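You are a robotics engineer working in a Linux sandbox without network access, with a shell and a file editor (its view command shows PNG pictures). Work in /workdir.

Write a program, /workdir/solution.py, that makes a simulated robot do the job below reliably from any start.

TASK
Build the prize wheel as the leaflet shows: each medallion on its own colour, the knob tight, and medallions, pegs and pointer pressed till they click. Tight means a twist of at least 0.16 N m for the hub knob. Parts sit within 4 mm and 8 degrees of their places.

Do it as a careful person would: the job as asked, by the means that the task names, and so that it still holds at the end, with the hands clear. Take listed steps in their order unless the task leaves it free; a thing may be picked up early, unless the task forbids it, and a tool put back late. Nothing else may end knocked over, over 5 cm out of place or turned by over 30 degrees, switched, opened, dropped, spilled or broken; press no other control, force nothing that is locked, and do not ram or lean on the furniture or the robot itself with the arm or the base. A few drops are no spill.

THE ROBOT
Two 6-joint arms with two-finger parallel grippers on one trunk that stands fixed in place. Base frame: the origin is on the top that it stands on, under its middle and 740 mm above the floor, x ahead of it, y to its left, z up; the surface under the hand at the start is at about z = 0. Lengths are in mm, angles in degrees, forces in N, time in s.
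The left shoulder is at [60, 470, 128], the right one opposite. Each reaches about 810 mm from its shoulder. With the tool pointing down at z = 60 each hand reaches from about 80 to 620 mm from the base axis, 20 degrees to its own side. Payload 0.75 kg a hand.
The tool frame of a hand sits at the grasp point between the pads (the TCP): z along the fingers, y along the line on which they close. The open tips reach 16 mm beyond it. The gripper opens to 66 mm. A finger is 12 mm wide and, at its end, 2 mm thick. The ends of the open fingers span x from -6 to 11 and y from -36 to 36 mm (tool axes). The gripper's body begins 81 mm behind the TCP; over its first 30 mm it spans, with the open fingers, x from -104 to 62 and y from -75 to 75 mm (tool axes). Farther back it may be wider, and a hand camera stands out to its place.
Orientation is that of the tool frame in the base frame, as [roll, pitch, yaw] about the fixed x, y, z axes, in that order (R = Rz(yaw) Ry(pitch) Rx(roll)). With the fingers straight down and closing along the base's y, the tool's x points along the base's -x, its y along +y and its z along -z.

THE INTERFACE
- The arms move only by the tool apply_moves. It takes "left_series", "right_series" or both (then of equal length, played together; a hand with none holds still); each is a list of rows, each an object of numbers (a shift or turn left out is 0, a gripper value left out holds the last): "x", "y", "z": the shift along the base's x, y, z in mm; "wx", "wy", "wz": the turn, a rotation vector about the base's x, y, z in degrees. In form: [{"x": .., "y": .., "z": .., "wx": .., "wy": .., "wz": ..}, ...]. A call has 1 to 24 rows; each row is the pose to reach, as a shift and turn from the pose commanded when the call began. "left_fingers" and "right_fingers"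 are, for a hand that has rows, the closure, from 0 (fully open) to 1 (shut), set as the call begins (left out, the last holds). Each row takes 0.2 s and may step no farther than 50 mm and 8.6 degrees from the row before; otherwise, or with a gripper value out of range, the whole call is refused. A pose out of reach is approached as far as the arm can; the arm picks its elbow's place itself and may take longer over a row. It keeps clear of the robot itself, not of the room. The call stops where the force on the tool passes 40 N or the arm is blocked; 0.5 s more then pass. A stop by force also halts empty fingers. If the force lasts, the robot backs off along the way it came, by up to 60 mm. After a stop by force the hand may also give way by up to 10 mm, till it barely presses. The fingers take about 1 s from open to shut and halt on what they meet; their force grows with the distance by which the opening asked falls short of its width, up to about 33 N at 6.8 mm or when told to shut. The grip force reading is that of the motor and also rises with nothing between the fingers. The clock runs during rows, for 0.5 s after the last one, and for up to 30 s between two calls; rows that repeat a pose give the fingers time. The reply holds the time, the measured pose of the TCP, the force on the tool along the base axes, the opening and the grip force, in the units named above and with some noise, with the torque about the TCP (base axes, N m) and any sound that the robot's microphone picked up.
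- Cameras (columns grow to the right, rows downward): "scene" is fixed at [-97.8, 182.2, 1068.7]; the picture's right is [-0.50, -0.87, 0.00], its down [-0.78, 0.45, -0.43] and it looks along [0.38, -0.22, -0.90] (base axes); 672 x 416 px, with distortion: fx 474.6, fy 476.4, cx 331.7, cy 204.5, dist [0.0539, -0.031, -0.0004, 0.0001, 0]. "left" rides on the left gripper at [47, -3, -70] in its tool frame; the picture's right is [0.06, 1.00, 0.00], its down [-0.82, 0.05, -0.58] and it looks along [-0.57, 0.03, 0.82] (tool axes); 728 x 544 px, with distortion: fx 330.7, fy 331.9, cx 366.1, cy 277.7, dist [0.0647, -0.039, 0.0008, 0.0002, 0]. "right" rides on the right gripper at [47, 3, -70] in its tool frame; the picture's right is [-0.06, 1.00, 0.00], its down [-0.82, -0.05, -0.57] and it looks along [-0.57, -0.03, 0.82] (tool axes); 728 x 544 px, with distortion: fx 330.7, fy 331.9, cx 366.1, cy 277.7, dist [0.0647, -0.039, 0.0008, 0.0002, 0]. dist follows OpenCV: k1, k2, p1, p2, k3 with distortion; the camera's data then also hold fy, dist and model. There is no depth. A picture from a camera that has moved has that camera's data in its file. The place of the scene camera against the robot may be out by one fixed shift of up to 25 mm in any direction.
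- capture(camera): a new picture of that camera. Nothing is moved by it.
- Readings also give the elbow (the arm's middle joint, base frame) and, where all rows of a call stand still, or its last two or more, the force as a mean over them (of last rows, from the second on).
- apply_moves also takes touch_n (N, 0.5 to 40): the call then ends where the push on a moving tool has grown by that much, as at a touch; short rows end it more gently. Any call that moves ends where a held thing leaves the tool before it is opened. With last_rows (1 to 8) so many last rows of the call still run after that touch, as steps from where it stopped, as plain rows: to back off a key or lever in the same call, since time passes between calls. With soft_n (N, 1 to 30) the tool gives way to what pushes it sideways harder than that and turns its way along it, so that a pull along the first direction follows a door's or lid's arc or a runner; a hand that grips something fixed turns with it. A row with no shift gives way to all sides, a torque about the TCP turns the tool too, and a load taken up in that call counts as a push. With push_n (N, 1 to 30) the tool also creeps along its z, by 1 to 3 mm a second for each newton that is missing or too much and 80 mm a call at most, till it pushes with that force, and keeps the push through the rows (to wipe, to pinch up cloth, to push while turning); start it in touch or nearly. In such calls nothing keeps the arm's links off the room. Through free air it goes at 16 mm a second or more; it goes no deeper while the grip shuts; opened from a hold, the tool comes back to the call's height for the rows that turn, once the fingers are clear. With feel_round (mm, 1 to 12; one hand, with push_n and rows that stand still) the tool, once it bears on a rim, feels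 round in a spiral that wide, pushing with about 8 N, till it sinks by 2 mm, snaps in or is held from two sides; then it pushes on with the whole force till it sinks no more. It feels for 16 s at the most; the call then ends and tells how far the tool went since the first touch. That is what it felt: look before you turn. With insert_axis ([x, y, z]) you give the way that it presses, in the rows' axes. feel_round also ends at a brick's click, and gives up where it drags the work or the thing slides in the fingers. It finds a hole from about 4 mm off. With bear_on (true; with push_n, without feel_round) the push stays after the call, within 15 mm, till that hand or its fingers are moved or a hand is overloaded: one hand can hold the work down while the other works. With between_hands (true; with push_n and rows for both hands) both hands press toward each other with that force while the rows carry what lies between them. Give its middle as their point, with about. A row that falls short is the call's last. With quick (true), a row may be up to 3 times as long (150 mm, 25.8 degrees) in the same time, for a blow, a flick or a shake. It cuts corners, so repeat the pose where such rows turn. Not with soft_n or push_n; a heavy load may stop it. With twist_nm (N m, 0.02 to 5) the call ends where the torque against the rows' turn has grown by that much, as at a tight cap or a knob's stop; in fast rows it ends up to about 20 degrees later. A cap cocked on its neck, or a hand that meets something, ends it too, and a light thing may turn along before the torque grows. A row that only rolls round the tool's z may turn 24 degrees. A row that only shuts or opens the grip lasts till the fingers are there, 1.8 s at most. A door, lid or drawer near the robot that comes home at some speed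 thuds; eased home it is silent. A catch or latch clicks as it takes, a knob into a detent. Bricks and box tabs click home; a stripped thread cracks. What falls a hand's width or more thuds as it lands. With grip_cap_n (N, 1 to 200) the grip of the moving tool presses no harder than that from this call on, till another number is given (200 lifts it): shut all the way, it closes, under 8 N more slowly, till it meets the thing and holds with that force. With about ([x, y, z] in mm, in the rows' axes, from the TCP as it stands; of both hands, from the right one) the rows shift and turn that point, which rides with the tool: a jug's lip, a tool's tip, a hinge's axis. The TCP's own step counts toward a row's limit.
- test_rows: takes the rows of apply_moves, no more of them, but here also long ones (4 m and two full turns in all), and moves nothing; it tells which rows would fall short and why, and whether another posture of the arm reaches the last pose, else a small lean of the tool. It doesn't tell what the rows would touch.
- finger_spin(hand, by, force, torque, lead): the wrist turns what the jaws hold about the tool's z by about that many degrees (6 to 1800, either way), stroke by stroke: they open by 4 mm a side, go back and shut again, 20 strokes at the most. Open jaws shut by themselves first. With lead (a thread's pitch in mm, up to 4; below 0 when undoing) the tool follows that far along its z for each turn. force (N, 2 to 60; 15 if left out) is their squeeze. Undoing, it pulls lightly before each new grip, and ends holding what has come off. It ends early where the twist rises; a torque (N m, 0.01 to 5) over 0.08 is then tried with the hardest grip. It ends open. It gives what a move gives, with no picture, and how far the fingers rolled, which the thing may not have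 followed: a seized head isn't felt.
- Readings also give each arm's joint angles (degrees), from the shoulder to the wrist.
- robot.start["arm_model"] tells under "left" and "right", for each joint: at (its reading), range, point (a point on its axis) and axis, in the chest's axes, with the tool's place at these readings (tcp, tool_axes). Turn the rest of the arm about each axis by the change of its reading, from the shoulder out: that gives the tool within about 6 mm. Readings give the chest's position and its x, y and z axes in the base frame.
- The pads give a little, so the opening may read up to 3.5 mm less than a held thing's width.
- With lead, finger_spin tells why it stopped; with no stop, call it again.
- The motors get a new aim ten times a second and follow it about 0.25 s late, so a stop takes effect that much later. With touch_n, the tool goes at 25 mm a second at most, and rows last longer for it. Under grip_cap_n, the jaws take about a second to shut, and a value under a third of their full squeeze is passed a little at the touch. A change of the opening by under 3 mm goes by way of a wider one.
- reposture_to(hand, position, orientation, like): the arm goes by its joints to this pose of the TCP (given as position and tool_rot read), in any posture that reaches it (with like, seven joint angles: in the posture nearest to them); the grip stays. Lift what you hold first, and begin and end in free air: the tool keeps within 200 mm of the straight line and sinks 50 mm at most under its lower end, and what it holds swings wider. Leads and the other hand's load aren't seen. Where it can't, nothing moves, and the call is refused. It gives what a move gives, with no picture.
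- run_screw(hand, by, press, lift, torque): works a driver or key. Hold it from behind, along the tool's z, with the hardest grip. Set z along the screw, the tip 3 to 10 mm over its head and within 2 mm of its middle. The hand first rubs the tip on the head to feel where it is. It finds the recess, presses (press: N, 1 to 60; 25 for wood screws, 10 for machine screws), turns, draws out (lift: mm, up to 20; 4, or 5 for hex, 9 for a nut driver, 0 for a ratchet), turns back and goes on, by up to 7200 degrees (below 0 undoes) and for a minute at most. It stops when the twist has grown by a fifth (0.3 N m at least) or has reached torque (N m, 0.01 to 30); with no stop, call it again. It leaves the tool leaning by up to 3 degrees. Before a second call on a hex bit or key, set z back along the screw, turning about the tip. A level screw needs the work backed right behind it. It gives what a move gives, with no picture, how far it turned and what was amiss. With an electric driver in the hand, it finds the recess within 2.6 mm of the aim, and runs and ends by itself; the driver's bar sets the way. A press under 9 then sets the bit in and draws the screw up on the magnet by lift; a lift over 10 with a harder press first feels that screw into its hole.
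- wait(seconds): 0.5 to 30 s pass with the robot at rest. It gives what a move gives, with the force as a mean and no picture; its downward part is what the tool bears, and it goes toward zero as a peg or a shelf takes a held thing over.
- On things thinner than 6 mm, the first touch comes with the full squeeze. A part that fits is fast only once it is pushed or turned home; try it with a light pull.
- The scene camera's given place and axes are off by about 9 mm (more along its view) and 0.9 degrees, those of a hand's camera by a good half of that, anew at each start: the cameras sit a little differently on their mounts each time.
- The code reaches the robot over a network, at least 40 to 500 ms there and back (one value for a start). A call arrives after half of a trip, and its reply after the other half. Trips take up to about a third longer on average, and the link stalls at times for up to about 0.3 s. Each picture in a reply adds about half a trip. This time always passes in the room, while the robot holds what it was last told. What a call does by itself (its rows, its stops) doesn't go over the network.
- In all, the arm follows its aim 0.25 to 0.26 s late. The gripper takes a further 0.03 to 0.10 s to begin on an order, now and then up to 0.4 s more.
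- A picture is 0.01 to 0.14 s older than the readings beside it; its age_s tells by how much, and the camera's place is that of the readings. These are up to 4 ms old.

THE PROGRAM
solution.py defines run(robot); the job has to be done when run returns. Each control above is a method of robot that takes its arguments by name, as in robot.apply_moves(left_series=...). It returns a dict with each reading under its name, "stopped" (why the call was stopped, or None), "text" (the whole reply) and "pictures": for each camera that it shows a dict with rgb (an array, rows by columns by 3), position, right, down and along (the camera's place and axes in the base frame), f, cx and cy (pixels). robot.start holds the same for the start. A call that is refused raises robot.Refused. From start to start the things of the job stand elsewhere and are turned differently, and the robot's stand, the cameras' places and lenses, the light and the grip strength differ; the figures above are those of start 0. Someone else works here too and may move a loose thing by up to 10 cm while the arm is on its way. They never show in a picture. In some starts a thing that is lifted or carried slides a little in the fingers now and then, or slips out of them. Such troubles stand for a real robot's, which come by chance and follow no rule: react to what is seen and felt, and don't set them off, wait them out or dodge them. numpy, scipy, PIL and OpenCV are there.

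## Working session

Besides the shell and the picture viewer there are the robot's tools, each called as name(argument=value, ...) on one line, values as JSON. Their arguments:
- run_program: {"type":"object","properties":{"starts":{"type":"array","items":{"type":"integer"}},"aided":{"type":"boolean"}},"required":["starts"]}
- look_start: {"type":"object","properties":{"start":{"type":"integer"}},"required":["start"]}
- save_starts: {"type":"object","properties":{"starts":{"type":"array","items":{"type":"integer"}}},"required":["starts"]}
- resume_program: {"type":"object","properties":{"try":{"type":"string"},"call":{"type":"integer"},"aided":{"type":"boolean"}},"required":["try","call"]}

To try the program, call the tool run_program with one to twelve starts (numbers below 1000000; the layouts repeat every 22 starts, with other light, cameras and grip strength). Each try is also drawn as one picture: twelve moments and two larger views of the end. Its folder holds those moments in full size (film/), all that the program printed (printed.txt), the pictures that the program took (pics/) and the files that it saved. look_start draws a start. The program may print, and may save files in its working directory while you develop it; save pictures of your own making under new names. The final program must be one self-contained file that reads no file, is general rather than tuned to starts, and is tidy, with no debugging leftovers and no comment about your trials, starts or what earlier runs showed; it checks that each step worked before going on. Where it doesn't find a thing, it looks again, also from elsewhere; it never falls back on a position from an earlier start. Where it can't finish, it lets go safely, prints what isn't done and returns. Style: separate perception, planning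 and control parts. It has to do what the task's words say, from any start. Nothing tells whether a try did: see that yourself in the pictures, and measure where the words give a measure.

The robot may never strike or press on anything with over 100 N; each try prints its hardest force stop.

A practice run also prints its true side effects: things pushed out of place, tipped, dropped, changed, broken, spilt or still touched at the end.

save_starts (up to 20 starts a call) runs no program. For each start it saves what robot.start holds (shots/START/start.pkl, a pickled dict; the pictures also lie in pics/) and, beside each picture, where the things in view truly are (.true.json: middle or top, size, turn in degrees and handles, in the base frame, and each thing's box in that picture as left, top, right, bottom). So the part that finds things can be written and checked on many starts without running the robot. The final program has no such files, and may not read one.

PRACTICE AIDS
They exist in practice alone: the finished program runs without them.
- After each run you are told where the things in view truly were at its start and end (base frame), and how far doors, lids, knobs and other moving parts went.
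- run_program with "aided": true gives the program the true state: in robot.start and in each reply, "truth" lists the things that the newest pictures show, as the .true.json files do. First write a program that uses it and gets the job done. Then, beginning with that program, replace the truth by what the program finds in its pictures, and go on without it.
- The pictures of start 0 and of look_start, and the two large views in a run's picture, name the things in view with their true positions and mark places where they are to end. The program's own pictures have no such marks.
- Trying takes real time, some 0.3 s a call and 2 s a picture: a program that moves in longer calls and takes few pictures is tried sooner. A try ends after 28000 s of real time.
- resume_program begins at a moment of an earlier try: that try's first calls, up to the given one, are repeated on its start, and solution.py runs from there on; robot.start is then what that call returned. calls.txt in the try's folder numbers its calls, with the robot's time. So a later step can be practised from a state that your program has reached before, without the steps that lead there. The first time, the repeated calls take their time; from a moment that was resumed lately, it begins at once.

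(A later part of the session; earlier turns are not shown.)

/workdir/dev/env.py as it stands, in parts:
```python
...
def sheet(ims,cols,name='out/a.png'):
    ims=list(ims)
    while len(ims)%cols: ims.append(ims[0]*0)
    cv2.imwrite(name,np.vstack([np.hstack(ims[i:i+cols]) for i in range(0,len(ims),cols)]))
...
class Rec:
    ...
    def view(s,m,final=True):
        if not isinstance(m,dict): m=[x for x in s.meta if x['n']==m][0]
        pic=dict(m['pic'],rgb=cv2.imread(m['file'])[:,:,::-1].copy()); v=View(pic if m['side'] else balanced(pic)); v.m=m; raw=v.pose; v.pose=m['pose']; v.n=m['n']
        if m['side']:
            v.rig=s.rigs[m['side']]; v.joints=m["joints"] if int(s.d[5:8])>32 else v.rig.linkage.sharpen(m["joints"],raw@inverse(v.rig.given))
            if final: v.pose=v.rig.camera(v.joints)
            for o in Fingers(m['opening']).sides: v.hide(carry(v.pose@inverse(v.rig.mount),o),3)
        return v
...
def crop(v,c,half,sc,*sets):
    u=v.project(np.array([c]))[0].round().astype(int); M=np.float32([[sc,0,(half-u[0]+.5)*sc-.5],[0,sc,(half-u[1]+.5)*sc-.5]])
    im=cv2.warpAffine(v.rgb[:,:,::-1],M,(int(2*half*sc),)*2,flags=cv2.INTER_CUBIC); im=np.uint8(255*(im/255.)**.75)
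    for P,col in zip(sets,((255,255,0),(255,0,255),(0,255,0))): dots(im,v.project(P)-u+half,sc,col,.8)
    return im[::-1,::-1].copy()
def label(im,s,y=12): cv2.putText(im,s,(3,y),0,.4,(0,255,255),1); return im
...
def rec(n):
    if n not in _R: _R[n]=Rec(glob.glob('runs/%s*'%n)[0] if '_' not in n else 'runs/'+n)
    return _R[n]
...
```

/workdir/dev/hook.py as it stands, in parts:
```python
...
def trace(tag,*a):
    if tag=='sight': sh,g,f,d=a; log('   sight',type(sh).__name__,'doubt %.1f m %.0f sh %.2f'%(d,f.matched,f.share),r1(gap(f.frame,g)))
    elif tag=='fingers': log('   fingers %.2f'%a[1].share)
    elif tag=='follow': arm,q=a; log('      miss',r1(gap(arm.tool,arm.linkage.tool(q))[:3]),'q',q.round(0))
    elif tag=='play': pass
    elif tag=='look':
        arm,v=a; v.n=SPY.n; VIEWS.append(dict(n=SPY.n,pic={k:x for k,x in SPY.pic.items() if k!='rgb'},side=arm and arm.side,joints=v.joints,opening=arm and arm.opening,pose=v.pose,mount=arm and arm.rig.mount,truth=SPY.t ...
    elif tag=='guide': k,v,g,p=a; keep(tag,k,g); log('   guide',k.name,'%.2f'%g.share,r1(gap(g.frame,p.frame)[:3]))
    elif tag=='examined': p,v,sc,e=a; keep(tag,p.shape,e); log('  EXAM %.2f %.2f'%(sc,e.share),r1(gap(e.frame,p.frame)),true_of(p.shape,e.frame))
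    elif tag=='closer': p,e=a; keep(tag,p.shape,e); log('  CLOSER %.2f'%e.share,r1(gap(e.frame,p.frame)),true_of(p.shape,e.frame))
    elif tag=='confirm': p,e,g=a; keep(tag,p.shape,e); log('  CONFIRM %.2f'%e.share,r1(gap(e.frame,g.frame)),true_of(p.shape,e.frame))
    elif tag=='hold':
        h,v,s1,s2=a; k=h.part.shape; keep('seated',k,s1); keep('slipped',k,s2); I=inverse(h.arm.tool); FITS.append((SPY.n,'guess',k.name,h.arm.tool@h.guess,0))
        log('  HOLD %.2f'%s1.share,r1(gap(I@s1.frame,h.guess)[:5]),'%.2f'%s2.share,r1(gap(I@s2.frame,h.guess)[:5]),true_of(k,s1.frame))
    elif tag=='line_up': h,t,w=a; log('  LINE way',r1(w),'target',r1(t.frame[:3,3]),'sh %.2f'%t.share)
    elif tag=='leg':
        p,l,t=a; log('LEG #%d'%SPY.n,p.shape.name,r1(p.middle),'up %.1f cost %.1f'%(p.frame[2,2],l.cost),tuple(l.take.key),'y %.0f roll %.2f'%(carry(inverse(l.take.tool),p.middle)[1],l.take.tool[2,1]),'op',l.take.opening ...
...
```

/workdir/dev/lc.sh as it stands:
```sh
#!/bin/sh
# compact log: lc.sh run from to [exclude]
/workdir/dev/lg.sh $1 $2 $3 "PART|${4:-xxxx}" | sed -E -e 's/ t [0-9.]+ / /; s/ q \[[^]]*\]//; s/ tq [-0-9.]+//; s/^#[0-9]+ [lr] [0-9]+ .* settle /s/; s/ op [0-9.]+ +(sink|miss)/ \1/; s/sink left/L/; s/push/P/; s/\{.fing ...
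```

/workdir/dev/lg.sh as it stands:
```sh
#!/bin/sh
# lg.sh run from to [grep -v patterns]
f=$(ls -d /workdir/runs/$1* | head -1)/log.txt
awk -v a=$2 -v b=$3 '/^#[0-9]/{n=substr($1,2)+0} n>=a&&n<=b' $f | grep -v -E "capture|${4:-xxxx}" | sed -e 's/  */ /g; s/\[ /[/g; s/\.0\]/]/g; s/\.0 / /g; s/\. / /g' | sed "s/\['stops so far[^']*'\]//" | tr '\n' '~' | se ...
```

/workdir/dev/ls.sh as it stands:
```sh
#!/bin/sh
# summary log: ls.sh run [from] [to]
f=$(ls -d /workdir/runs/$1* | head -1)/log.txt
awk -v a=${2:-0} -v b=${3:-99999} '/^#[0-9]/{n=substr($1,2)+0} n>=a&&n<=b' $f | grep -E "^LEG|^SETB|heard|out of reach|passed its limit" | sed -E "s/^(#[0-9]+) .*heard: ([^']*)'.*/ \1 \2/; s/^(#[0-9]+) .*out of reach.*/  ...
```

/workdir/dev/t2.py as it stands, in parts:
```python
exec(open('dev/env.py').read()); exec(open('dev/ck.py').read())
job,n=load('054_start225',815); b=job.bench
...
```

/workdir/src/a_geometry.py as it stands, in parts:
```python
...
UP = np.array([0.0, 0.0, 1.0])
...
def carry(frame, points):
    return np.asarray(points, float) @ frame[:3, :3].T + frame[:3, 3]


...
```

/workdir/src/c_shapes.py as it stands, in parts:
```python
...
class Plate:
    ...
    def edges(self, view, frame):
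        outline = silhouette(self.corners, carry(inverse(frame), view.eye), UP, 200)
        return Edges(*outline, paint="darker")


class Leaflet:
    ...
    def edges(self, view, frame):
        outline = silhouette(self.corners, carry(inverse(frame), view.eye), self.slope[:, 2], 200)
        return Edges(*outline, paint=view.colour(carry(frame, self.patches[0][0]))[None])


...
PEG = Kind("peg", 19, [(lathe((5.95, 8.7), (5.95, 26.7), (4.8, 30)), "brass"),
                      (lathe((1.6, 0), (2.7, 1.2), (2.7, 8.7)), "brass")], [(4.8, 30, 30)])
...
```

run_program(starts=[12,232,672,34,225,666], aided=true)

```text
start 12: the program ran to its end; ended at 674 s after 321 calls; force stops 0; side effects: none; picture: runs/060_start12/film.png
truly, at the start (base frame, mm): wheel base middle [358.0, 40.0, 45.0], turned -90.0 degrees; nylon bearing middle [273.0, -453.0, 6.0], turned 45.0 degrees; prize wheel middle [370.0, 302.0, 20.0], turned -69.0 degrees; long spacer middle [466.0, -193.0, 33.0], turned 176.0 degrees; red medallion middle [500.0, -48.0, 11.0], turned -116.0 degrees; yellow medallion middle [134.0, -310.0, 11.0], turned -140.0 degrees; green medallion middle [217.0, -157.0, 11.0], turned -42.0 degrees; blue medallion middle [503.0, -139.0, 11.0], turned 118.0 degrees; white medallion middle [505.0, 42.0, 11.0], turned 167.0 degrees; hub knob middle [453.0, -456.0, 9.0], turned 52.0 degrees; black medallion middle [421.0, -294.0, 15.0], turned -172.0 degrees; brass peg middle [326.0, -138.0, 19.0], turned 71.0 degrees; brass peg middle [425.0, -178.0, 19.0], turned 45.0 degrees; brass peg middle [524.0, -237.0, 15.0], turned -166.0 degrees; brass peg middle [159.0, -98.0, 15.0], turned 65.0 degrees; brass peg middle [431.0, -235.0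, 19.0], turned 90.0 degrees
truly, at the end (base frame, mm): wheel base middle [358.0, 40.0, 45.0], turned -90.0 degrees; nylon bearing middle [273.0, -453.0, 6.0], turned 45.0 degrees; prize wheel middle [370.0, 302.0, 20.0], turned -69.0 degrees; long spacer middle [467.0, -197.0, 33.0], turned 175.0 degrees; red medallion middle [500.0, -48.0, 11.0], turned -116.0 degrees; yellow medallion middle [134.0, -310.0, 11.0], turned -140.0 degrees; green medallion middle [217.0, -157.0, 11.0], turned -42.0 degrees; blue medallion middle [503.0, -139.0, 11.0], turned 118.0 degrees; white medallion middle [505.0, 42.0, 11.0], turned 167.0 degrees; hub knob middle [453.0, -456.0, 9.0], turned 52.0 degrees; black medallion middle [421.0, -298.0, 15.0], turned -172.0 degrees; brass peg middle [338.0, -156.0, 10.0], turned 36.0 degrees; brass peg middle [436.0, -197.0, 10.0], turned 33.0 degrees; brass peg middle [524.0, -237.0, 15.0], turned -166.0 degrees; brass peg middle [159.0, -98.0, 15.0], turned 65.0 degrees; brass peg middle [228.0, 75.0, 6.0], turned -30.0 degrees
leg done 164 [230.  75.   6.]
leg done 189 [ 454. -394.   10.]
setback: no hand can take the peg to its seat
   at 205
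setback: the peg is not in the hand
   at 221
setback: the peg is not in the hand
   at 256
setback: the peg is not where it was seen
   at 295
leg done 319 [230.  75.   6.]
DONE
calls 321 real 732 robot 485 cpu 156 mem 328

start 232: the program ran to its end; ended at 560 s after 273 calls; force stops 0; side effects: none; picture: runs/060_start232/film.png
truly, at the start (base frame, mm): wheel base middle [358.0, 40.0, 45.0], turned -90.0 degrees; nylon bearing middle [273.0, -453.0, 6.0], turned 45.0 degrees; prize wheel middle [370.0, 302.0, 20.0], turned -69.0 degrees; long spacer middle [466.0, -193.0, 33.0], turned 176.0 degrees; red medallion middle [500.0, -48.0, 11.0], turned -116.0 degrees; yellow medallion middle [134.0, -310.0, 11.0], turned -140.0 degrees; green medallion middle [217.0, -157.0, 11.0], turned -42.0 degrees; blue medallion middle [503.0, -139.0, 11.0], turned 118.0 degrees; white medallion middle [505.0, 42.0, 11.0], turned 167.0 degrees; hub knob middle [453.0, -455.0, 9.0], turned 52.0 degrees; black medallion middle [421.0, -294.0, 15.0], turned -172.0 degrees; brass peg middle [326.0, -138.0, 19.0], turned 71.0 degrees; brass peg middle [425.0, -178.0, 19.0], turned 45.0 degrees; brass peg middle [524.0, -236.0, 15.0], turned -166.0 degrees; brass peg middle [159.0, -98.0, 15.0], turned 65.0 degrees; brass peg middle [431.0, -235.0, 19.0], turned 90.0 degrees
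truly, at the end (base frame, mm): wheel base middle [358.0, 40.0, 45.0], turned -90.0 degrees; nylon bearing middle [273.0, -453.0, 6.0], turned 45.0 degrees; prize wheel middle [370.0, 302.0, 20.0], turned -69.0 degrees; long spacer middle [466.0, -195.0, 33.0], turned 175.0 degrees; red medallion middle [500.0, -48.0, 11.0], turned -116.0 degrees; yellow medallion middle [134.0, -310.0, 11.0], turned -140.0 degrees; green medallion middle [217.0, -157.0, 11.0], turned -42.0 degrees; blue medallion middle [503.0, -139.0, 11.0], turned 118.0 degrees; white medallion middle [505.0, 42.0, 11.0], turned 167.0 degrees; hub knob middle [453.0, -455.0, 9.0], turned 52.0 degrees; black medallion middle [421.0, -296.0, 15.0], turned -172.0 degrees; brass peg middle [327.0, -140.0, 19.0], turned 71.0 degrees; brass peg middle [426.0, -180.0, 19.0], turned 45.0 degrees; brass peg middle [524.0, -236.0, 15.0], turned -166.0 degrees; brass peg middle [159.0, -98.0, 15.0], turned 65.0 degrees; brass peg middle [431.0, -237.0, 19.0], turned 90.0 degrees
leg done 170 [125.  45.   6.]
leg done 194 [ 454. -395.   10.]
leg done 272 [110. -15.   6.]
DONE
calls 273 real 603 robot 391 cpu 126 mem 330

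start 672: the program ran to its end; ended at 517 s after 229 calls; force stops 0; side effects: none; picture: runs/060_start672/film.png
truly, at the start (base frame, mm): wheel base middle [358.0, 40.0, 45.0], turned -90.0 degrees; nylon bearing middle [273.0, -453.0, 6.0], turned 45.0 degrees; prize wheel middle [370.0, 302.0, 20.0], turned -69.0 degrees; long spacer middle [466.0, -193.0, 33.0], turned 176.0 degrees; red medallion middle [500.0, -48.0, 11.0], turned -116.0 degrees; yellow medallion middle [134.0, -310.0, 11.0], turned -140.0 degrees; green medallion middle [217.0, -157.0, 11.0], turned -42.0 degrees; blue medallion middle [503.0, -139.0, 11.0], turned 118.0 degrees; white medallion middle [505.0, 42.0, 11.0], turned 167.0 degrees; hub knob middle [453.0, -456.0, 9.0], turned 52.0 degrees; black medallion middle [421.0, -294.0, 15.0], turned -172.0 degrees; brass peg middle [326.0, -138.0, 19.0], turned 71.0 degrees; brass peg middle [425.0, -178.0, 19.0], turned 45.0 degrees; brass peg middle [524.0, -237.0, 15.0], turned -166.0 degrees; brass peg middle [159.0, -98.0, 15.0], turned 65.0 degrees; brass peg middle [431.0, -235.0, 19.0], turned 90.0 degrees
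truly, at the end (base frame, mm): wheel base middle [358.0, 40.0, 45.0], turned -90.0 degrees; nylon bearing middle [273.0, -453.0, 6.0], turned 45.0 degrees; prize wheel middle [370.0, 302.0, 20.0], turned -69.0 degrees; long spacer middle [466.0, -193.0, 33.0], turned 176.0 degrees; red medallion middle [500.0, -48.0, 11.0], turned -116.0 degrees; yellow medallion middle [134.0, -310.0, 11.0], turned -140.0 degrees; green medallion middle [217.0, -157.0, 11.0], turned -42.0 degrees; blue medallion middle [503.0, -139.0, 11.0], turned 118.0 degrees; white medallion middle [505.0, 42.0, 11.0], turned 167.0 degrees; hub knob middle [453.0, -456.0, 9.0], turned 52.0 degrees; black medallion middle [421.0, -294.0, 15.0], turned -172.0 degrees; brass peg middle [326.0, -138.0, 19.0], turned 71.0 degrees; brass peg middle [425.0, -178.0, 19.0], turned 45.0 degrees; brass peg middle [524.0, -237.0, 15.0], turned -166.0 degrees; brass peg middle [159.0, -98.0, 15.0], turned 65.0 degrees; brass peg middle [431.0, -235.0, 19.0], turned 90.0 degrees
leg done 159 [125. -45.   6.]
leg done 185 [ 454. -397.   10.]
leg done 227 [125. -45.   6.]
DONE
calls 229 real 530 robot 348 cpu 101 mem 320

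start 34: the program ran to its end; ended at 1123 s after 519 calls; force stops 0; side effects: wheel parts tray is still touched; picture: runs/060_start34/film.png
truly, at the start (base frame, mm): wheel base middle [358.0, 40.0, 45.0], turned -90.0 degrees; nylon bearing middle [273.0, -453.0, 6.0], turned 45.0 degrees; prize wheel middle [370.0, 302.0, 20.0], turned -69.0 degrees; long spacer middle [466.0, -193.0, 33.0], turned 176.0 degrees; red medallion middle [500.0, -48.0, 11.0], turned -116.0 degrees; yellow medallion middle [134.0, -310.0, 11.0], turned -140.0 degrees; green medallion middle [217.0, -157.0, 11.0], turned -42.0 degrees; blue medallion middle [503.0, -139.0, 11.0], turned 118.0 degrees; white medallion middle [505.0, 42.0, 11.0], turned 167.0 degrees; hub knob middle [453.0, -456.0, 9.0], turned 52.0 degrees; black medallion middle [421.0, -294.0, 15.0], turned -172.0 degrees; brass peg middle [326.0, -138.0, 19.0], turned 71.0 degrees; brass peg middle [425.0, -178.0, 19.0], turned 45.0 degrees; brass peg middle [524.0, -237.0, 15.0], turned -166.0 degrees; brass peg middle [159.0, -98.0, 15.0], turned 65.0 degrees; brass peg middle [431.0, -235.0, 19.0], turned 90.0 degrees
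truly, at the end (base frame, mm): wheel base middle [358.0, 40.0, 45.0], turned -90.0 degrees; nylon bearing middle [273.0, -453.0, 6.0], turned 45.0 degrees; prize wheel middle [370.0, 302.0, 20.0], turned -69.0 degrees; long spacer middle [468.0, -200.0, 33.0], turned 175.0 degrees; red medallion middle [500.0, -48.0, 11.0], turned -116.0 degrees; yellow medallion middle [134.0, -310.0, 11.0], turned -140.0 degrees; green medallion middle [217.0, -157.0, 11.0], turned -42.0 degrees; blue medallion middle [503.0, -139.0, 11.0], turned 118.0 degrees; white medallion middle [505.0, 42.0, 11.0], turned 167.0 degrees; hub knob middle [453.0, -456.0, 9.0], turned 52.0 degrees; black medallion middle [422.0, -300.0, 14.0], turned -172.0 degrees; brass peg middle [329.0, -143.0, 19.0], turned 71.0 degrees; brass peg middle [428.0, -184.0, 19.0], turned 45.0 degrees; brass peg middle [524.0, -237.0, 15.0], turned -166.0 degrees; brass peg middle [159.0, -98.0, 15.0], turned 65.0 degrees; brass peg middle [433.0, -241.0, 19.0], turned 89.0 degrees
leg done 153 [125.  45.   6.]
leg done 171 [ 454. -396.   10.]
setback: the peg is not in the hand
   at 200
setback: the peg is not in the hand
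   at 235
setback: the peg lies otherwise than it seemed to
   at 272
setback: the peg is not in the hand
   at 289
setback: the peg is not in the hand
   at 323
setback: the peg is not in the hand
   at 357
setback: the peg is not in the hand
   at 392
setback: the peg is not in the hand
   at 424
setback: the peg is not in the hand
   at 457
setback: the right hand does not get to its place
   at 485
setback: the right hand does not get to its place
   at 496
setback: the right hand does not get to its place
   at 508
setback: the right hand does not get to its place
   at 519
Traceback (most recent call last):
  File "solution.py", line 2788, in run
    main(job); print('DONE')
    ~~~~^^^^^
  File "solution.py", line 2819, in main
    last=one(last,frames); job.miss(last,last.middle); last=one(last)
                                                            ~~~^^^^^^
  File "solution.py", line 2810, in one
    checkpoint(job); job.persist(act); print('leg done',SPY.n,box[0].middle.round()); return box[0]
                     ~~~~~~~~~~~^^^^^
  File "solution.py", line 2622, in persist
    raise Setback("too many setbacks")
<run_path>.Setback: too many setbacks

calls 519 real 1260 robot 882 cpu 289 mem 316

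start 225: the program ran to its end; ended at 529 s after 257 calls; force stops 0; side effects: none; picture: runs/060_start225/film.png
truly, at the start (base frame, mm): wheel base middle [308.0, 90.0, 45.0], turned -90.0 degrees; nylon bearing middle [328.0, -412.0, 6.0], turned 49.0 degrees; prize wheel middle [324.0, 401.0, 20.0], turned -67.0 degrees; long spacer middle [274.0, -215.0, 33.0], turned -10.0 degrees; red medallion middle [276.0, -120.0, 15.0], turned 20.0 degrees; yellow medallion middle [482.0, -236.0, 11.0], turned 26.0 degrees; green medallion middle [134.0, -96.0, 11.0], turned -98.0 degrees; blue medallion middle [171.0, -349.0, 11.0], turned -51.0 degrees; white medallion middle [289.0, -169.0, 15.0], turned 162.0 degrees; hub knob middle [391.0, -130.0, 13.0], turned -30.0 degrees; black medallion middle [471.0, -143.0, 11.0], turned -140.0 degrees; brass peg middle [136.0, -221.0, 15.0], turned 109.0 degrees; brass peg middle [216.0, -210.0, 10.0], turned 149.0 degrees; brass peg middle [311.0, -253.0, 19.0], turned 61.0 degrees; brass peg middle [283.0, -295.0, 19.0], turned 86.0 degrees; brass peg middle [141.0, -290.0, 15.0], turned -33.0 degrees
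truly, at the end (base frame, mm): wheel base middle [308.0, 90.0, 45.0], turned -90.0 degrees; nylon bearing middle [328.0, -412.0, 6.0], turned 49.0 degrees; prize wheel middle [324.0, 401.0, 20.0], turned -67.0 degrees; long spacer middle [274.0, -215.0, 33.0], turned -10.0 degrees; red medallion middle [276.0, -120.0, 15.0], turned 20.0 degrees; yellow medallion middle [482.0, -236.0, 11.0], turned 26.0 degrees; green medallion middle [134.0, -96.0, 11.0], turned -98.0 degrees; blue medallion middle [171.0, -349.0, 11.0], turned -51.0 degrees; white medallion middle [289.0, -169.0, 15.0], turned 162.0 degrees; hub knob middle [391.0, -130.0, 13.0], turned -30.0 degrees; black medallion middle [471.0, -143.0, 11.0], turned -140.0 degrees; brass peg middle [136.0, -221.0, 15.0], turned 109.0 degrees; brass peg middle [126.0, 46.0, 6.0], turned -30.0 degrees; brass peg middle [311.0, -253.0, 19.0], turned 61.0 degrees; brass peg middle [283.0, -295.0, 19.0], turned 86.0 degrees; brass peg middle [141.0, -290.0, 15.0], turned -33.0 degrees
leg done 158 [125.  45.   6.]
leg done 182 [110.  15.   6.]
leg done 204 [ 404. -343.   10.]
leg done 256 [110. -15.   6.]
DONE
calls 257 real 563 robot 360 cpu 115 mem 319

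start 666: the program ran to its end; ended at 500 s after 259 calls; force stops 0; side effects: none; picture: runs/060_start666/film.png
truly, at the start (base frame, mm): wheel base middle [368.0, 43.0, 45.0], turned -87.0 degrees; nylon bearing middle [363.0, -352.0, 10.0], turned -90.0 degrees; prize wheel middle [353.0, 342.0, 20.0], turned -99.0 degrees; long spacer middle [397.0, -228.0, 33.0], turned -127.0 degrees; red medallion middle [432.0, -463.0, 11.0], turned -12.0 degrees; yellow medallion middle [430.0, -179.0, 15.0], turned 14.0 degrees; green medallion middle [497.0, -196.0, 11.0], turned 29.0 degrees; blue medallion middle [516.0, -374.0, 11.0], turned 68.0 degrees; white medallion middle [142.0, -230.0, 11.0], turned -21.0 degrees; hub knob middle [237.0, -467.0, 9.0], turned -124.0 degrees; black medallion middle [140.0, -140.0, 11.0], turned -151.0 degrees; brass peg middle [280.0, -303.0, 19.0], turned -9.0 degrees; brass peg middle [273.0, -354.0, 19.0], turned -84.0 degrees; brass peg middle [272.0, -266.0, 10.0], turned -89.0 degrees; brass peg middle [431.0, -282.0, 19.0], turned 73.0 degrees; brass peg middle [521.0, -259.0, 15.0], turned 156.0 degrees
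truly, at the end (base frame, mm): wheel base middle [368.0, 43.0, 45.0], turned -87.0 degrees; nylon bearing middle [363.0, -352.0, 10.0], turned -90.0 degrees; prize wheel middle [353.0, 342.0, 20.0], turned -99.0 degrees; long spacer middle [397.0, -228.0, 33.0], turned -127.0 degrees; red medallion middle [432.0, -463.0, 11.0], turned -12.0 degrees; yellow medallion middle [430.0, -179.0, 15.0], turned 14.0 degrees; green medallion middle [497.0, -196.0, 11.0], turned 29.0 degrees; blue medallion middle [516.0, -374.0, 11.0], turned 68.0 degrees; white medallion middle [142.0, -230.0, 11.0], turned -21.0 degrees; hub knob middle [237.0, -467.0, 9.0], turned -124.0 degrees; black medallion middle [140.0, -140.0, 11.0], turned -151.0 degrees; brass peg middle [280.0, -303.0, 19.0], turned -9.0 degrees; brass peg middle [273.0, -354.0, 19.0], turned -84.0 degrees; brass peg middle [230.0, -77.0, 6.0], turned 29.0 degrees; brass peg middle [431.0, -282.0, 19.0], turned 73.0 degrees; brass peg middle [521.0, -259.0, 15.0], turned 156.0 degrees
leg done 153 [230. -75.   6.]
leg done 180 [125.  45.   6.]
leg done 204 [ 454. -394.   10.]
leg done 258 [125. -45.   6.]
DONE
calls 259 real 562 robot 356 cpu 110 mem 316
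```

```bash
cd /workdir; for s in 12 232 672 34 225 666; do echo == $s; dev/ls.sh 060_start$s | cut -c1-120; done
```

```text
== 12
#139 peg [457 -390 10] up 0 cost 9 (r -80, 0, 0, 0) y -4 roll 0.00 stage 0 [237 88 5]
#164 peg [230 75 6] up 0 cost inf (r -90, 0, 0, 0) y 0 roll -0.00 stage 0 [439 -394 10]
SETBACK #205 no hand can take the peg to its seat 
#205 peg [458 -392 9] up -0 cost 15 (r 50, 0, 0, 0) y 5 roll -0.25 stage 1 [110 15 0]
SETBACK #221 the peg is not in the hand 
#240 peg [458 -393 9] up -0 cost 16 (r 50, 0, 0, 0) y 5 roll -0.18 stage 1 [110 -15 0]
SETBACK #256 the peg is not in the hand 
#275 peg [434 -235 19] up 1 cost 3 (r 20, 0, 0, 0) y 0 roll 0.00 stage 1 [110 -15 0]
SETBACK #295 the peg is not where it was seen 
#295 peg [436 -257 9] up 0 cost 10 (r -80, 0, 0, 0) y -0 roll 0.03 stage 0 [237 88 5]
== 232
#140 peg [458 -389 9] up 0 cost 8 (r -80, 0, 0, 0) y -4 roll -0.02 stage 0 [112 52 5]
#170 peg [125 45 5] up -0 cost inf (r -80, 0, 0, 0) y -0 roll 0.03 stage 0 [468 -395 9]
#245 peg [452 -393 9] up 0 cost 9 (r -90, 0, 90, 4) y 4 roll -0.00 stage 0 [97 -22 5]
== 672
#135 peg [457 -391 10] up 0 cost 8 (r -80, 0, 0, 0) y -4 roll 0.00 stage 0 [112 -52 5]
#159 peg [125 -45 6] up 0 cost inf (r 80, 0, 0, 0) y -0 roll 0.02 stage 0 [468 -397 10]
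#201 peg [456 -392 9] up 0 cost 10 (r -80, 0, 0, 0) y -4 roll -0.00 stage 0 [112 -52 5]
== 34
#130 peg [455 -390 10] up 0 cost 8 (r -80, 0, 0, 0) y -4 roll 0.00 stage 0 [112 52 5]
#153 peg [125 45 5] up -0 cost inf (r -80, 0, 0, 0) y 0 roll -0.03 stage 0 [438 -395 10]
#187 peg [457 -394 9] up -0 cost 13 (r 80, 0, 0, 0) y 4 roll -0.02 stage 0 [95 -15 5]
SETBACK #200 the peg is not in the hand 
#219 peg [458 -394 9] up -0 cost 14 (r 50, 0, 0, 0) y 5 roll -0.17 stage 1 [125 45 0]
SETBACK #235 the peg is not in the hand 
#254 peg [458 -394 9] up -0 cost 16 (r 50, 0, 0, 0) y 5 roll -0.26 stage 1 [125 45 0]
SETBACK #272 the peg lies otherwise than it seemed to 
#274 peg [463 -399 9] up -0 cost 13 (r 80, 0, 0, 0) y 2 roll -0.07 stage 0 [110 45 5]
SETBACK #289 the peg is not in the hand 
#308 peg [456 -399 9] up -0 cost 8 (r 50, 0, 0, 0) y 4 roll 0.06 stage 1 [125 45 0]
SETBACK #323 the peg is not in the hand 
#342 peg [457 -400 9] up -0 cost 11 (r 50, 0, 0, 0) y 2 roll -0.08 stage 1 [125 45 0]
SETBACK #357 the peg is not in the hand 
#376 peg [458 -399 9] up 0 cost 12 (r 50, 0, 0, 0) y 2 roll -0.02 stage 1 [125 45 0]
SETBACK #392 the peg is not in the hand 
#411 peg [458 -399 9] up -0 cost 10 (r 50, 0, 0, 0) y 4 roll -0.05 stage 1 [110 -15 0]
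SETBACK #424 the peg is not in the hand 
#443 peg [458 -399 9] up -0 cost 11 (r 50, 0, 0, 0) y 4 roll -0.06 stage 1 [110 15 0]
SETBACK #457 the peg is not in the hand 
#476 peg [456 -410 5] up -0 cost 22 (r 90, 0, 90, -4) y 0 roll -0.00 stage 0 [117 58 5]
SETBACK #485 the right hand does not get to its place 
#487 peg [457 -405 6] up -0 cost 24 (r 80, 0, 0, 0) y -1 roll 0.31 stage 0 [110 45 5]
SETBACK #496 the right hand does not get to its place 
#498 peg [458 -403 6] up -0 cost 25 (r 80, 0, 0, 0) y -1 roll 0.29 stage 0 [117 58 5]
SETBACK #508 the right hand does not get to its place 
#510 peg [459 -402 5] up -0 cost 33 (r 90, 0, 0, 0) y -1 roll 0.31 stage 0 [110 45 5]
SETBACK #519 the right hand does not get to its place 
== 225
#134 peg [218 -208 10] up 0 cost 9 (r -90, 0, 0, -8) y 2 roll 0.00 stage 0 [117 32 5]
#158 peg [400 -47 6] up 0 cost 8 (r -110, 0, 0, 0) y 0 roll 0.00 stage 0 [123 22 5]
#182 peg [110 15 5] up -0 cost inf (r -110, 0, 0, 0) y -0 roll 0.00 stage 0 [418 -342 10]
#231 peg [403 -341 9] up 0 cost 9 (r -90, 0, 90, 4) y 4 roll -0.00 stage 0 [97 -22 5]
== 666
#130 peg [274 -264 10] up 0 cost 8 (r 110, 0, 0, 0) y -4 roll -0.00 stage 0 [237 -88 5]
#153 peg [225 -136 6] up 0 cost 5 (r 80, 0, 0, 0) y 0 roll -0.00 stage 0 [110 45 5]
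#180 peg [125 45 5] up -0 cost inf (r 80, 0, 0, 0) y 0 roll -0.03 stage 0 [469 -393 10]
#232 peg [455 -392 9] up 0 cost 10 (r 90, 0, 90, -4) y -4 roll 0.00 stage 0 [117 -58 5]
```

```bash
cd /workdir; dev/lc.sh 060_start34 187 460 "HOLD|guide|sight" | grep -E "LEG|CLOSER|EXAM|F1.0| L |ADOPT" | sed -E 's/ERR .*tilt [0-9/]+//; s/ f \[[^]]*\]//' | cut -c1-130; echo;  dev/lc.sh 060_start12 205 258 "HOLD|guide|sight" | grep -E "LEG|CLOSER|EXAM|F1.0| L |ADOPT" | sed -E 's/ERR .*tilt [0-9/]+//; s/ f \[[^]]*\]//' | cut -c1-130
cat > dev/t1.py <<'E'
exec(open('dev/env.py').read())
ims=[]
for d,a,b in (('060_start34',187,520),('060_start12',205,258)):
  R=rec(d); F=[x for x in R.D['fits'] if a<x[0]<b and x[1] in('closer','examined')]
  for i,(n,tag,k,f,sh) in enumerate(F):
    if i+1==len(F) or F[i+1][1]=='examined':
        v=R.view(n); ims.append(label(crop(v,carry(f,UP*15),80,2,carry(f,PEG.edges(v,f).points)[::3]),'%d %.2f'%(n,sh)))
sheet(ims,5)
E
python dev/t1.py
```

```text
 ADOPT peg 0.76 [457.9 -395.8 9.9] [1 -0 -0] 
LEG #187 peg [457.9 -394.8 9.9] up -0 cost 13 ('right', 80, 0, 0, 0) y 4 roll -0.02 op 19 34 stage 0 [95 -15 5.9] turn 0
 EXAM 0.83 0.81 [1.2 -1.5 0.2 -0.2 3.9 -0.3] 
 CLOSER 0.78 [0.5 0.2 -0.2 0.5 -0.4 -0.1]  L 4.7 P -4.0
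#196 r 4 [464.9 -398.9 21.5] L 1.6 P 1.9
#197 r 4 [464.9 -398.9 21.4] L 1.5 P 2.4
#199 r 1 F1.0} [464.8 -397.9 21.7] op 13.9 
 ADOPT peg 0.77 [458.2 -397.4 9.9] [1 0 -0] 
LEG #219 peg [458.2 -394.4 9.9] up -0 cost 14.3 ('right', 50, 0, 0, 0) y 5 roll -0.17 op 19 34 stage 1 [125 45 0] turn 0
 EXAM 0.81 0.80 [0.3 -2.2 -0.2 0.2 0.6 -1.6] 
 CLOSER 0.76 [-0.2 -0.2 0.1 0 -0.2 0.1]  L 3.7 P -3.6
#231 r 4 [469 -398.5 22.7] L 1.2 P 2.0
#232 r 4 [469 -398.6 22.6] L 1.1 P 3.0
#234 r 1 F1.0} [468.7 -398.9 22.7] op 13.9 
 ADOPT peg 0.75 [458.3 -399.6 9.9] [1 -0 -0] 
LEG #254 peg [458.3 -394.6 9.9] up -0 cost 16.4 ('right', 50, 0, 0, 0) y 5 roll -0.26 op 19 34 stage 1 [125 45 0] turn 0
 EXAM 0.78 0.80 [0.4 -5 -0 0 0.6 1.4] 
 CLOSER 0.70 [0.3 -1.7 -0.4 -3.3 0.1 0.1]  s[0.3 1.6 0.3] s[-1.7 0.9 -0.5] s[-1.6 0.8 -0.5] s[-0.1 0.9 0.6]
 CLOSER 0.67 [-0.5 -1.1 0.4 -0.5 0 0] 
LEG #274 peg [463.5 -399.9 9.8] up -0 cost 13.2 ('right', 80, 0, 0, 0) y 2 roll -0.07 op 25 34 stage 0 [110 45 5.9] turn 0
 EXAM 0.83 0.81 [-4.6 -0.6 -0.4 -0.3 1 -1.5] 
 CLOSER 0.78 [0.4 0.1 0 -0 0.6 -0]  L 4.2 P -5.0
#285 r 4 [465.6 -403.8 22.1] L 1.6 P 1.7
#286 r 4 [465.6 -403.8 22] L 1.5 P 2.8
#288 r 1 F1.0} [465.5 -404 22.4] op 13.9 
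 ADOPT peg 0.77 [456.5 -402.9 9.9] [1 -0 -0] 
LEG #308 peg [456.5 -399.9 9.9] up -0 cost 8.2 ('right', 50, 0, 0, 0) y 4 roll 0.06 op 34 34 stage 1 [125 45 0] turn 0
 EXAM 0.78 0.75 [0.7 -2.5 -0.7 0.1 -0.3 0.2] 
 CLOSER 0.75 [-0 0.1 -0.4 0 0.2 0.1]  L 5.7 P -4.1
#320 r 4 [467.9 -406.5 19.8] L 0.5 P 0.3
#322 r 1 F1.0} [467.5 -404.9 20.1] op 14.2 
 ADOPT peg 0.73 [457.6 -402 9.9] [1 -0.1 -0] 
LEG #342 peg [457.6 -400 9.9] up -0 cost 11.3 ('right', 50, 0, 0, 0) y 2 roll -0.08 op 19 34 stage 1 [125 45 0] turn 0
 EXAM 0.81 0.79 [0.5 -2.5 -0.3 -0.1 0.6 3.7] 
 CLOSER 0.77 [-0.2 -0.7 -0.5 0.4 -0 0.1]  L 3.9 P -4.1
#351 r 4 [468.3 -403 22.4] L 2.8 P 0.5
#352 r 4 [468.3 -403 22.3] L 2.7 P 2.9
#353 r 1 [468.8 -403 25.3] L 5.8 P -4.5
#354 r 4 [470.1 -402.9 23.1] L 3.5 P 5.2
#356 r 1 F1.0} [469.9 -403.2 23.5] op 13.9 
 ADOPT peg 0.75 [458.3 -402.8 9.9] [1 -0.1 0] 
LEG #376 peg [458.3 -399.8 9.9] up 0 cost 12 ('right', 50, 0, 0, 0) y 2 roll -0.02 op 19 34 stage 1 [125 45 0] turn 0
 EXAM 0.77 0.76 [0.2 -3 -0.4 0.7 0.2 1.9] 
 CLOSER 0.74 [-0.2 0 -0.5 0.3 -0.2 0.1]  L 5.7 P -4.2
#385 r 4 [469.2 -403.2 21.5] L 2.5 P 1.0
#386 r 4 [469.2 -403.2 21.5] L 2.5 P 1.8
#387 r 4 [469.2 -403.2 21.4] L 2.4 P 2.9
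#388 r 1 [469.4 -403.3 23.1] L 4.1 P -4.2
#389 r 4 [469.5 -403.3 21.7] L 2.8 P 2.6
#391 r 1 F1.0} [470.4 -403.7 24] op 13.9 
 ADOPT peg 0.74 [458.2 -402.7 9.9] [1 -0 -0] 
LEG #411 peg [458.2 -399.7 9.9] up -0 cost 10.9 ('right', 50, 0, 0, 0) y 4 roll -0.05 op 19 34 stage 1 [110 -15 0] turn 0
 EXAM 0.80 0.77 [0.5 -2.9 -0.4 0.4 -0 1.3] 
 CLOSER 0.74 [-0.2 0.2 -0.3 0 0.3 0.1]  L 5.5 P -3.0
#420 r 4 [468.2 -405.3 21.7] L 2.2 P 1.1
#421 r 4 [468 -405.3 21.6] L 2.1 P 2.5
#423 r 1 F1.0} [467.7 -405.1 21.7] op 13.9 
 ADOPT peg 0.72 [458 -404.7 9.9] [1 -0 -0] 
LEG #443 peg [458 -399.7 9.9] up -0 cost 11.4 ('right', 50, 0, 0, 0) y 4 roll -0.06 op 19 34 stage 1 [110 15 0] turn 0
 EXAM 0.79 0.78 [0.1 -4.4 -0.4 0.6 -0.2 1] 
 CLOSER 0.76 [-0.3 0.2 -0.2 0.2 -0.1 0]  L 2.7 P -4.1
#452 r 4 [469.2 -406.6 22.2] L 2.2 P 2.2
#453 r 4 [468.7 -406.7 22.2] L 2.3 P 0.7
#454 r 4 [468.6 -406.7 22.1] L 2.2 P 3.1
#456 r 1 F1.0} [468.5 -406.2 22.1] op 13.9 

 ADOPT peg 0.78 [458.4 -392.8 9.9] [1 0 -0] 
LEG #205 peg [458.4 -392.8 9.9] up -0 cost 15.4 ('right', 50, 0, 0, 0) y 5 roll -0.25 op 19 34 stage 1 [110 15 0] turn 0
 EXAM 0.79 0.78 [0.4 0.2 -0.4 1.1 1.1 -1.4] 
 CLOSER 0.44 [-0 -0.4 0.1 -0.2 0.3 -0]  L 2.7 P -4.9
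#215 r 4 [469.1 -395.8 23.9] L 1 P -1.4
#216 r 4 [469.1 -395.7 23.8] L 0.9 P 1.5
#217 r 4 [469.1 -395.7 23.8] L 0.9 P 2.0
#218 r 4 [469.1 -395.7 23.8] L 0.9 P 3.1
#220 r 1 F1.0} [468.4 -395.8 24.5] op 13.5 
 ADOPT peg 0.74 [458.1 -397.4 9.9] [1 -0 -0] 
LEG #240 peg [458.1 -393.4 9.9] up -0 cost 16 ('right', 50, 0, 0, 0) y 5 roll -0.18 op 19 34 stage 1 [110 -15 0] turn 0
 EXAM 0.76 0.78 [0.1 -4 -0.2 0.5 0.9 0.1] 
 CLOSER 0.74 [0.3 -0.4 -1.1 0.3 -0.6 0.3]  s[-0.1 0.6 -1.7]
 CLOSER 0.74 [-0 -0.7 -0.2 -0.2 -0.1 0.1] 
#255 r 1 F1.0} [469.4 -400.2 23.5] op 13.8 
```

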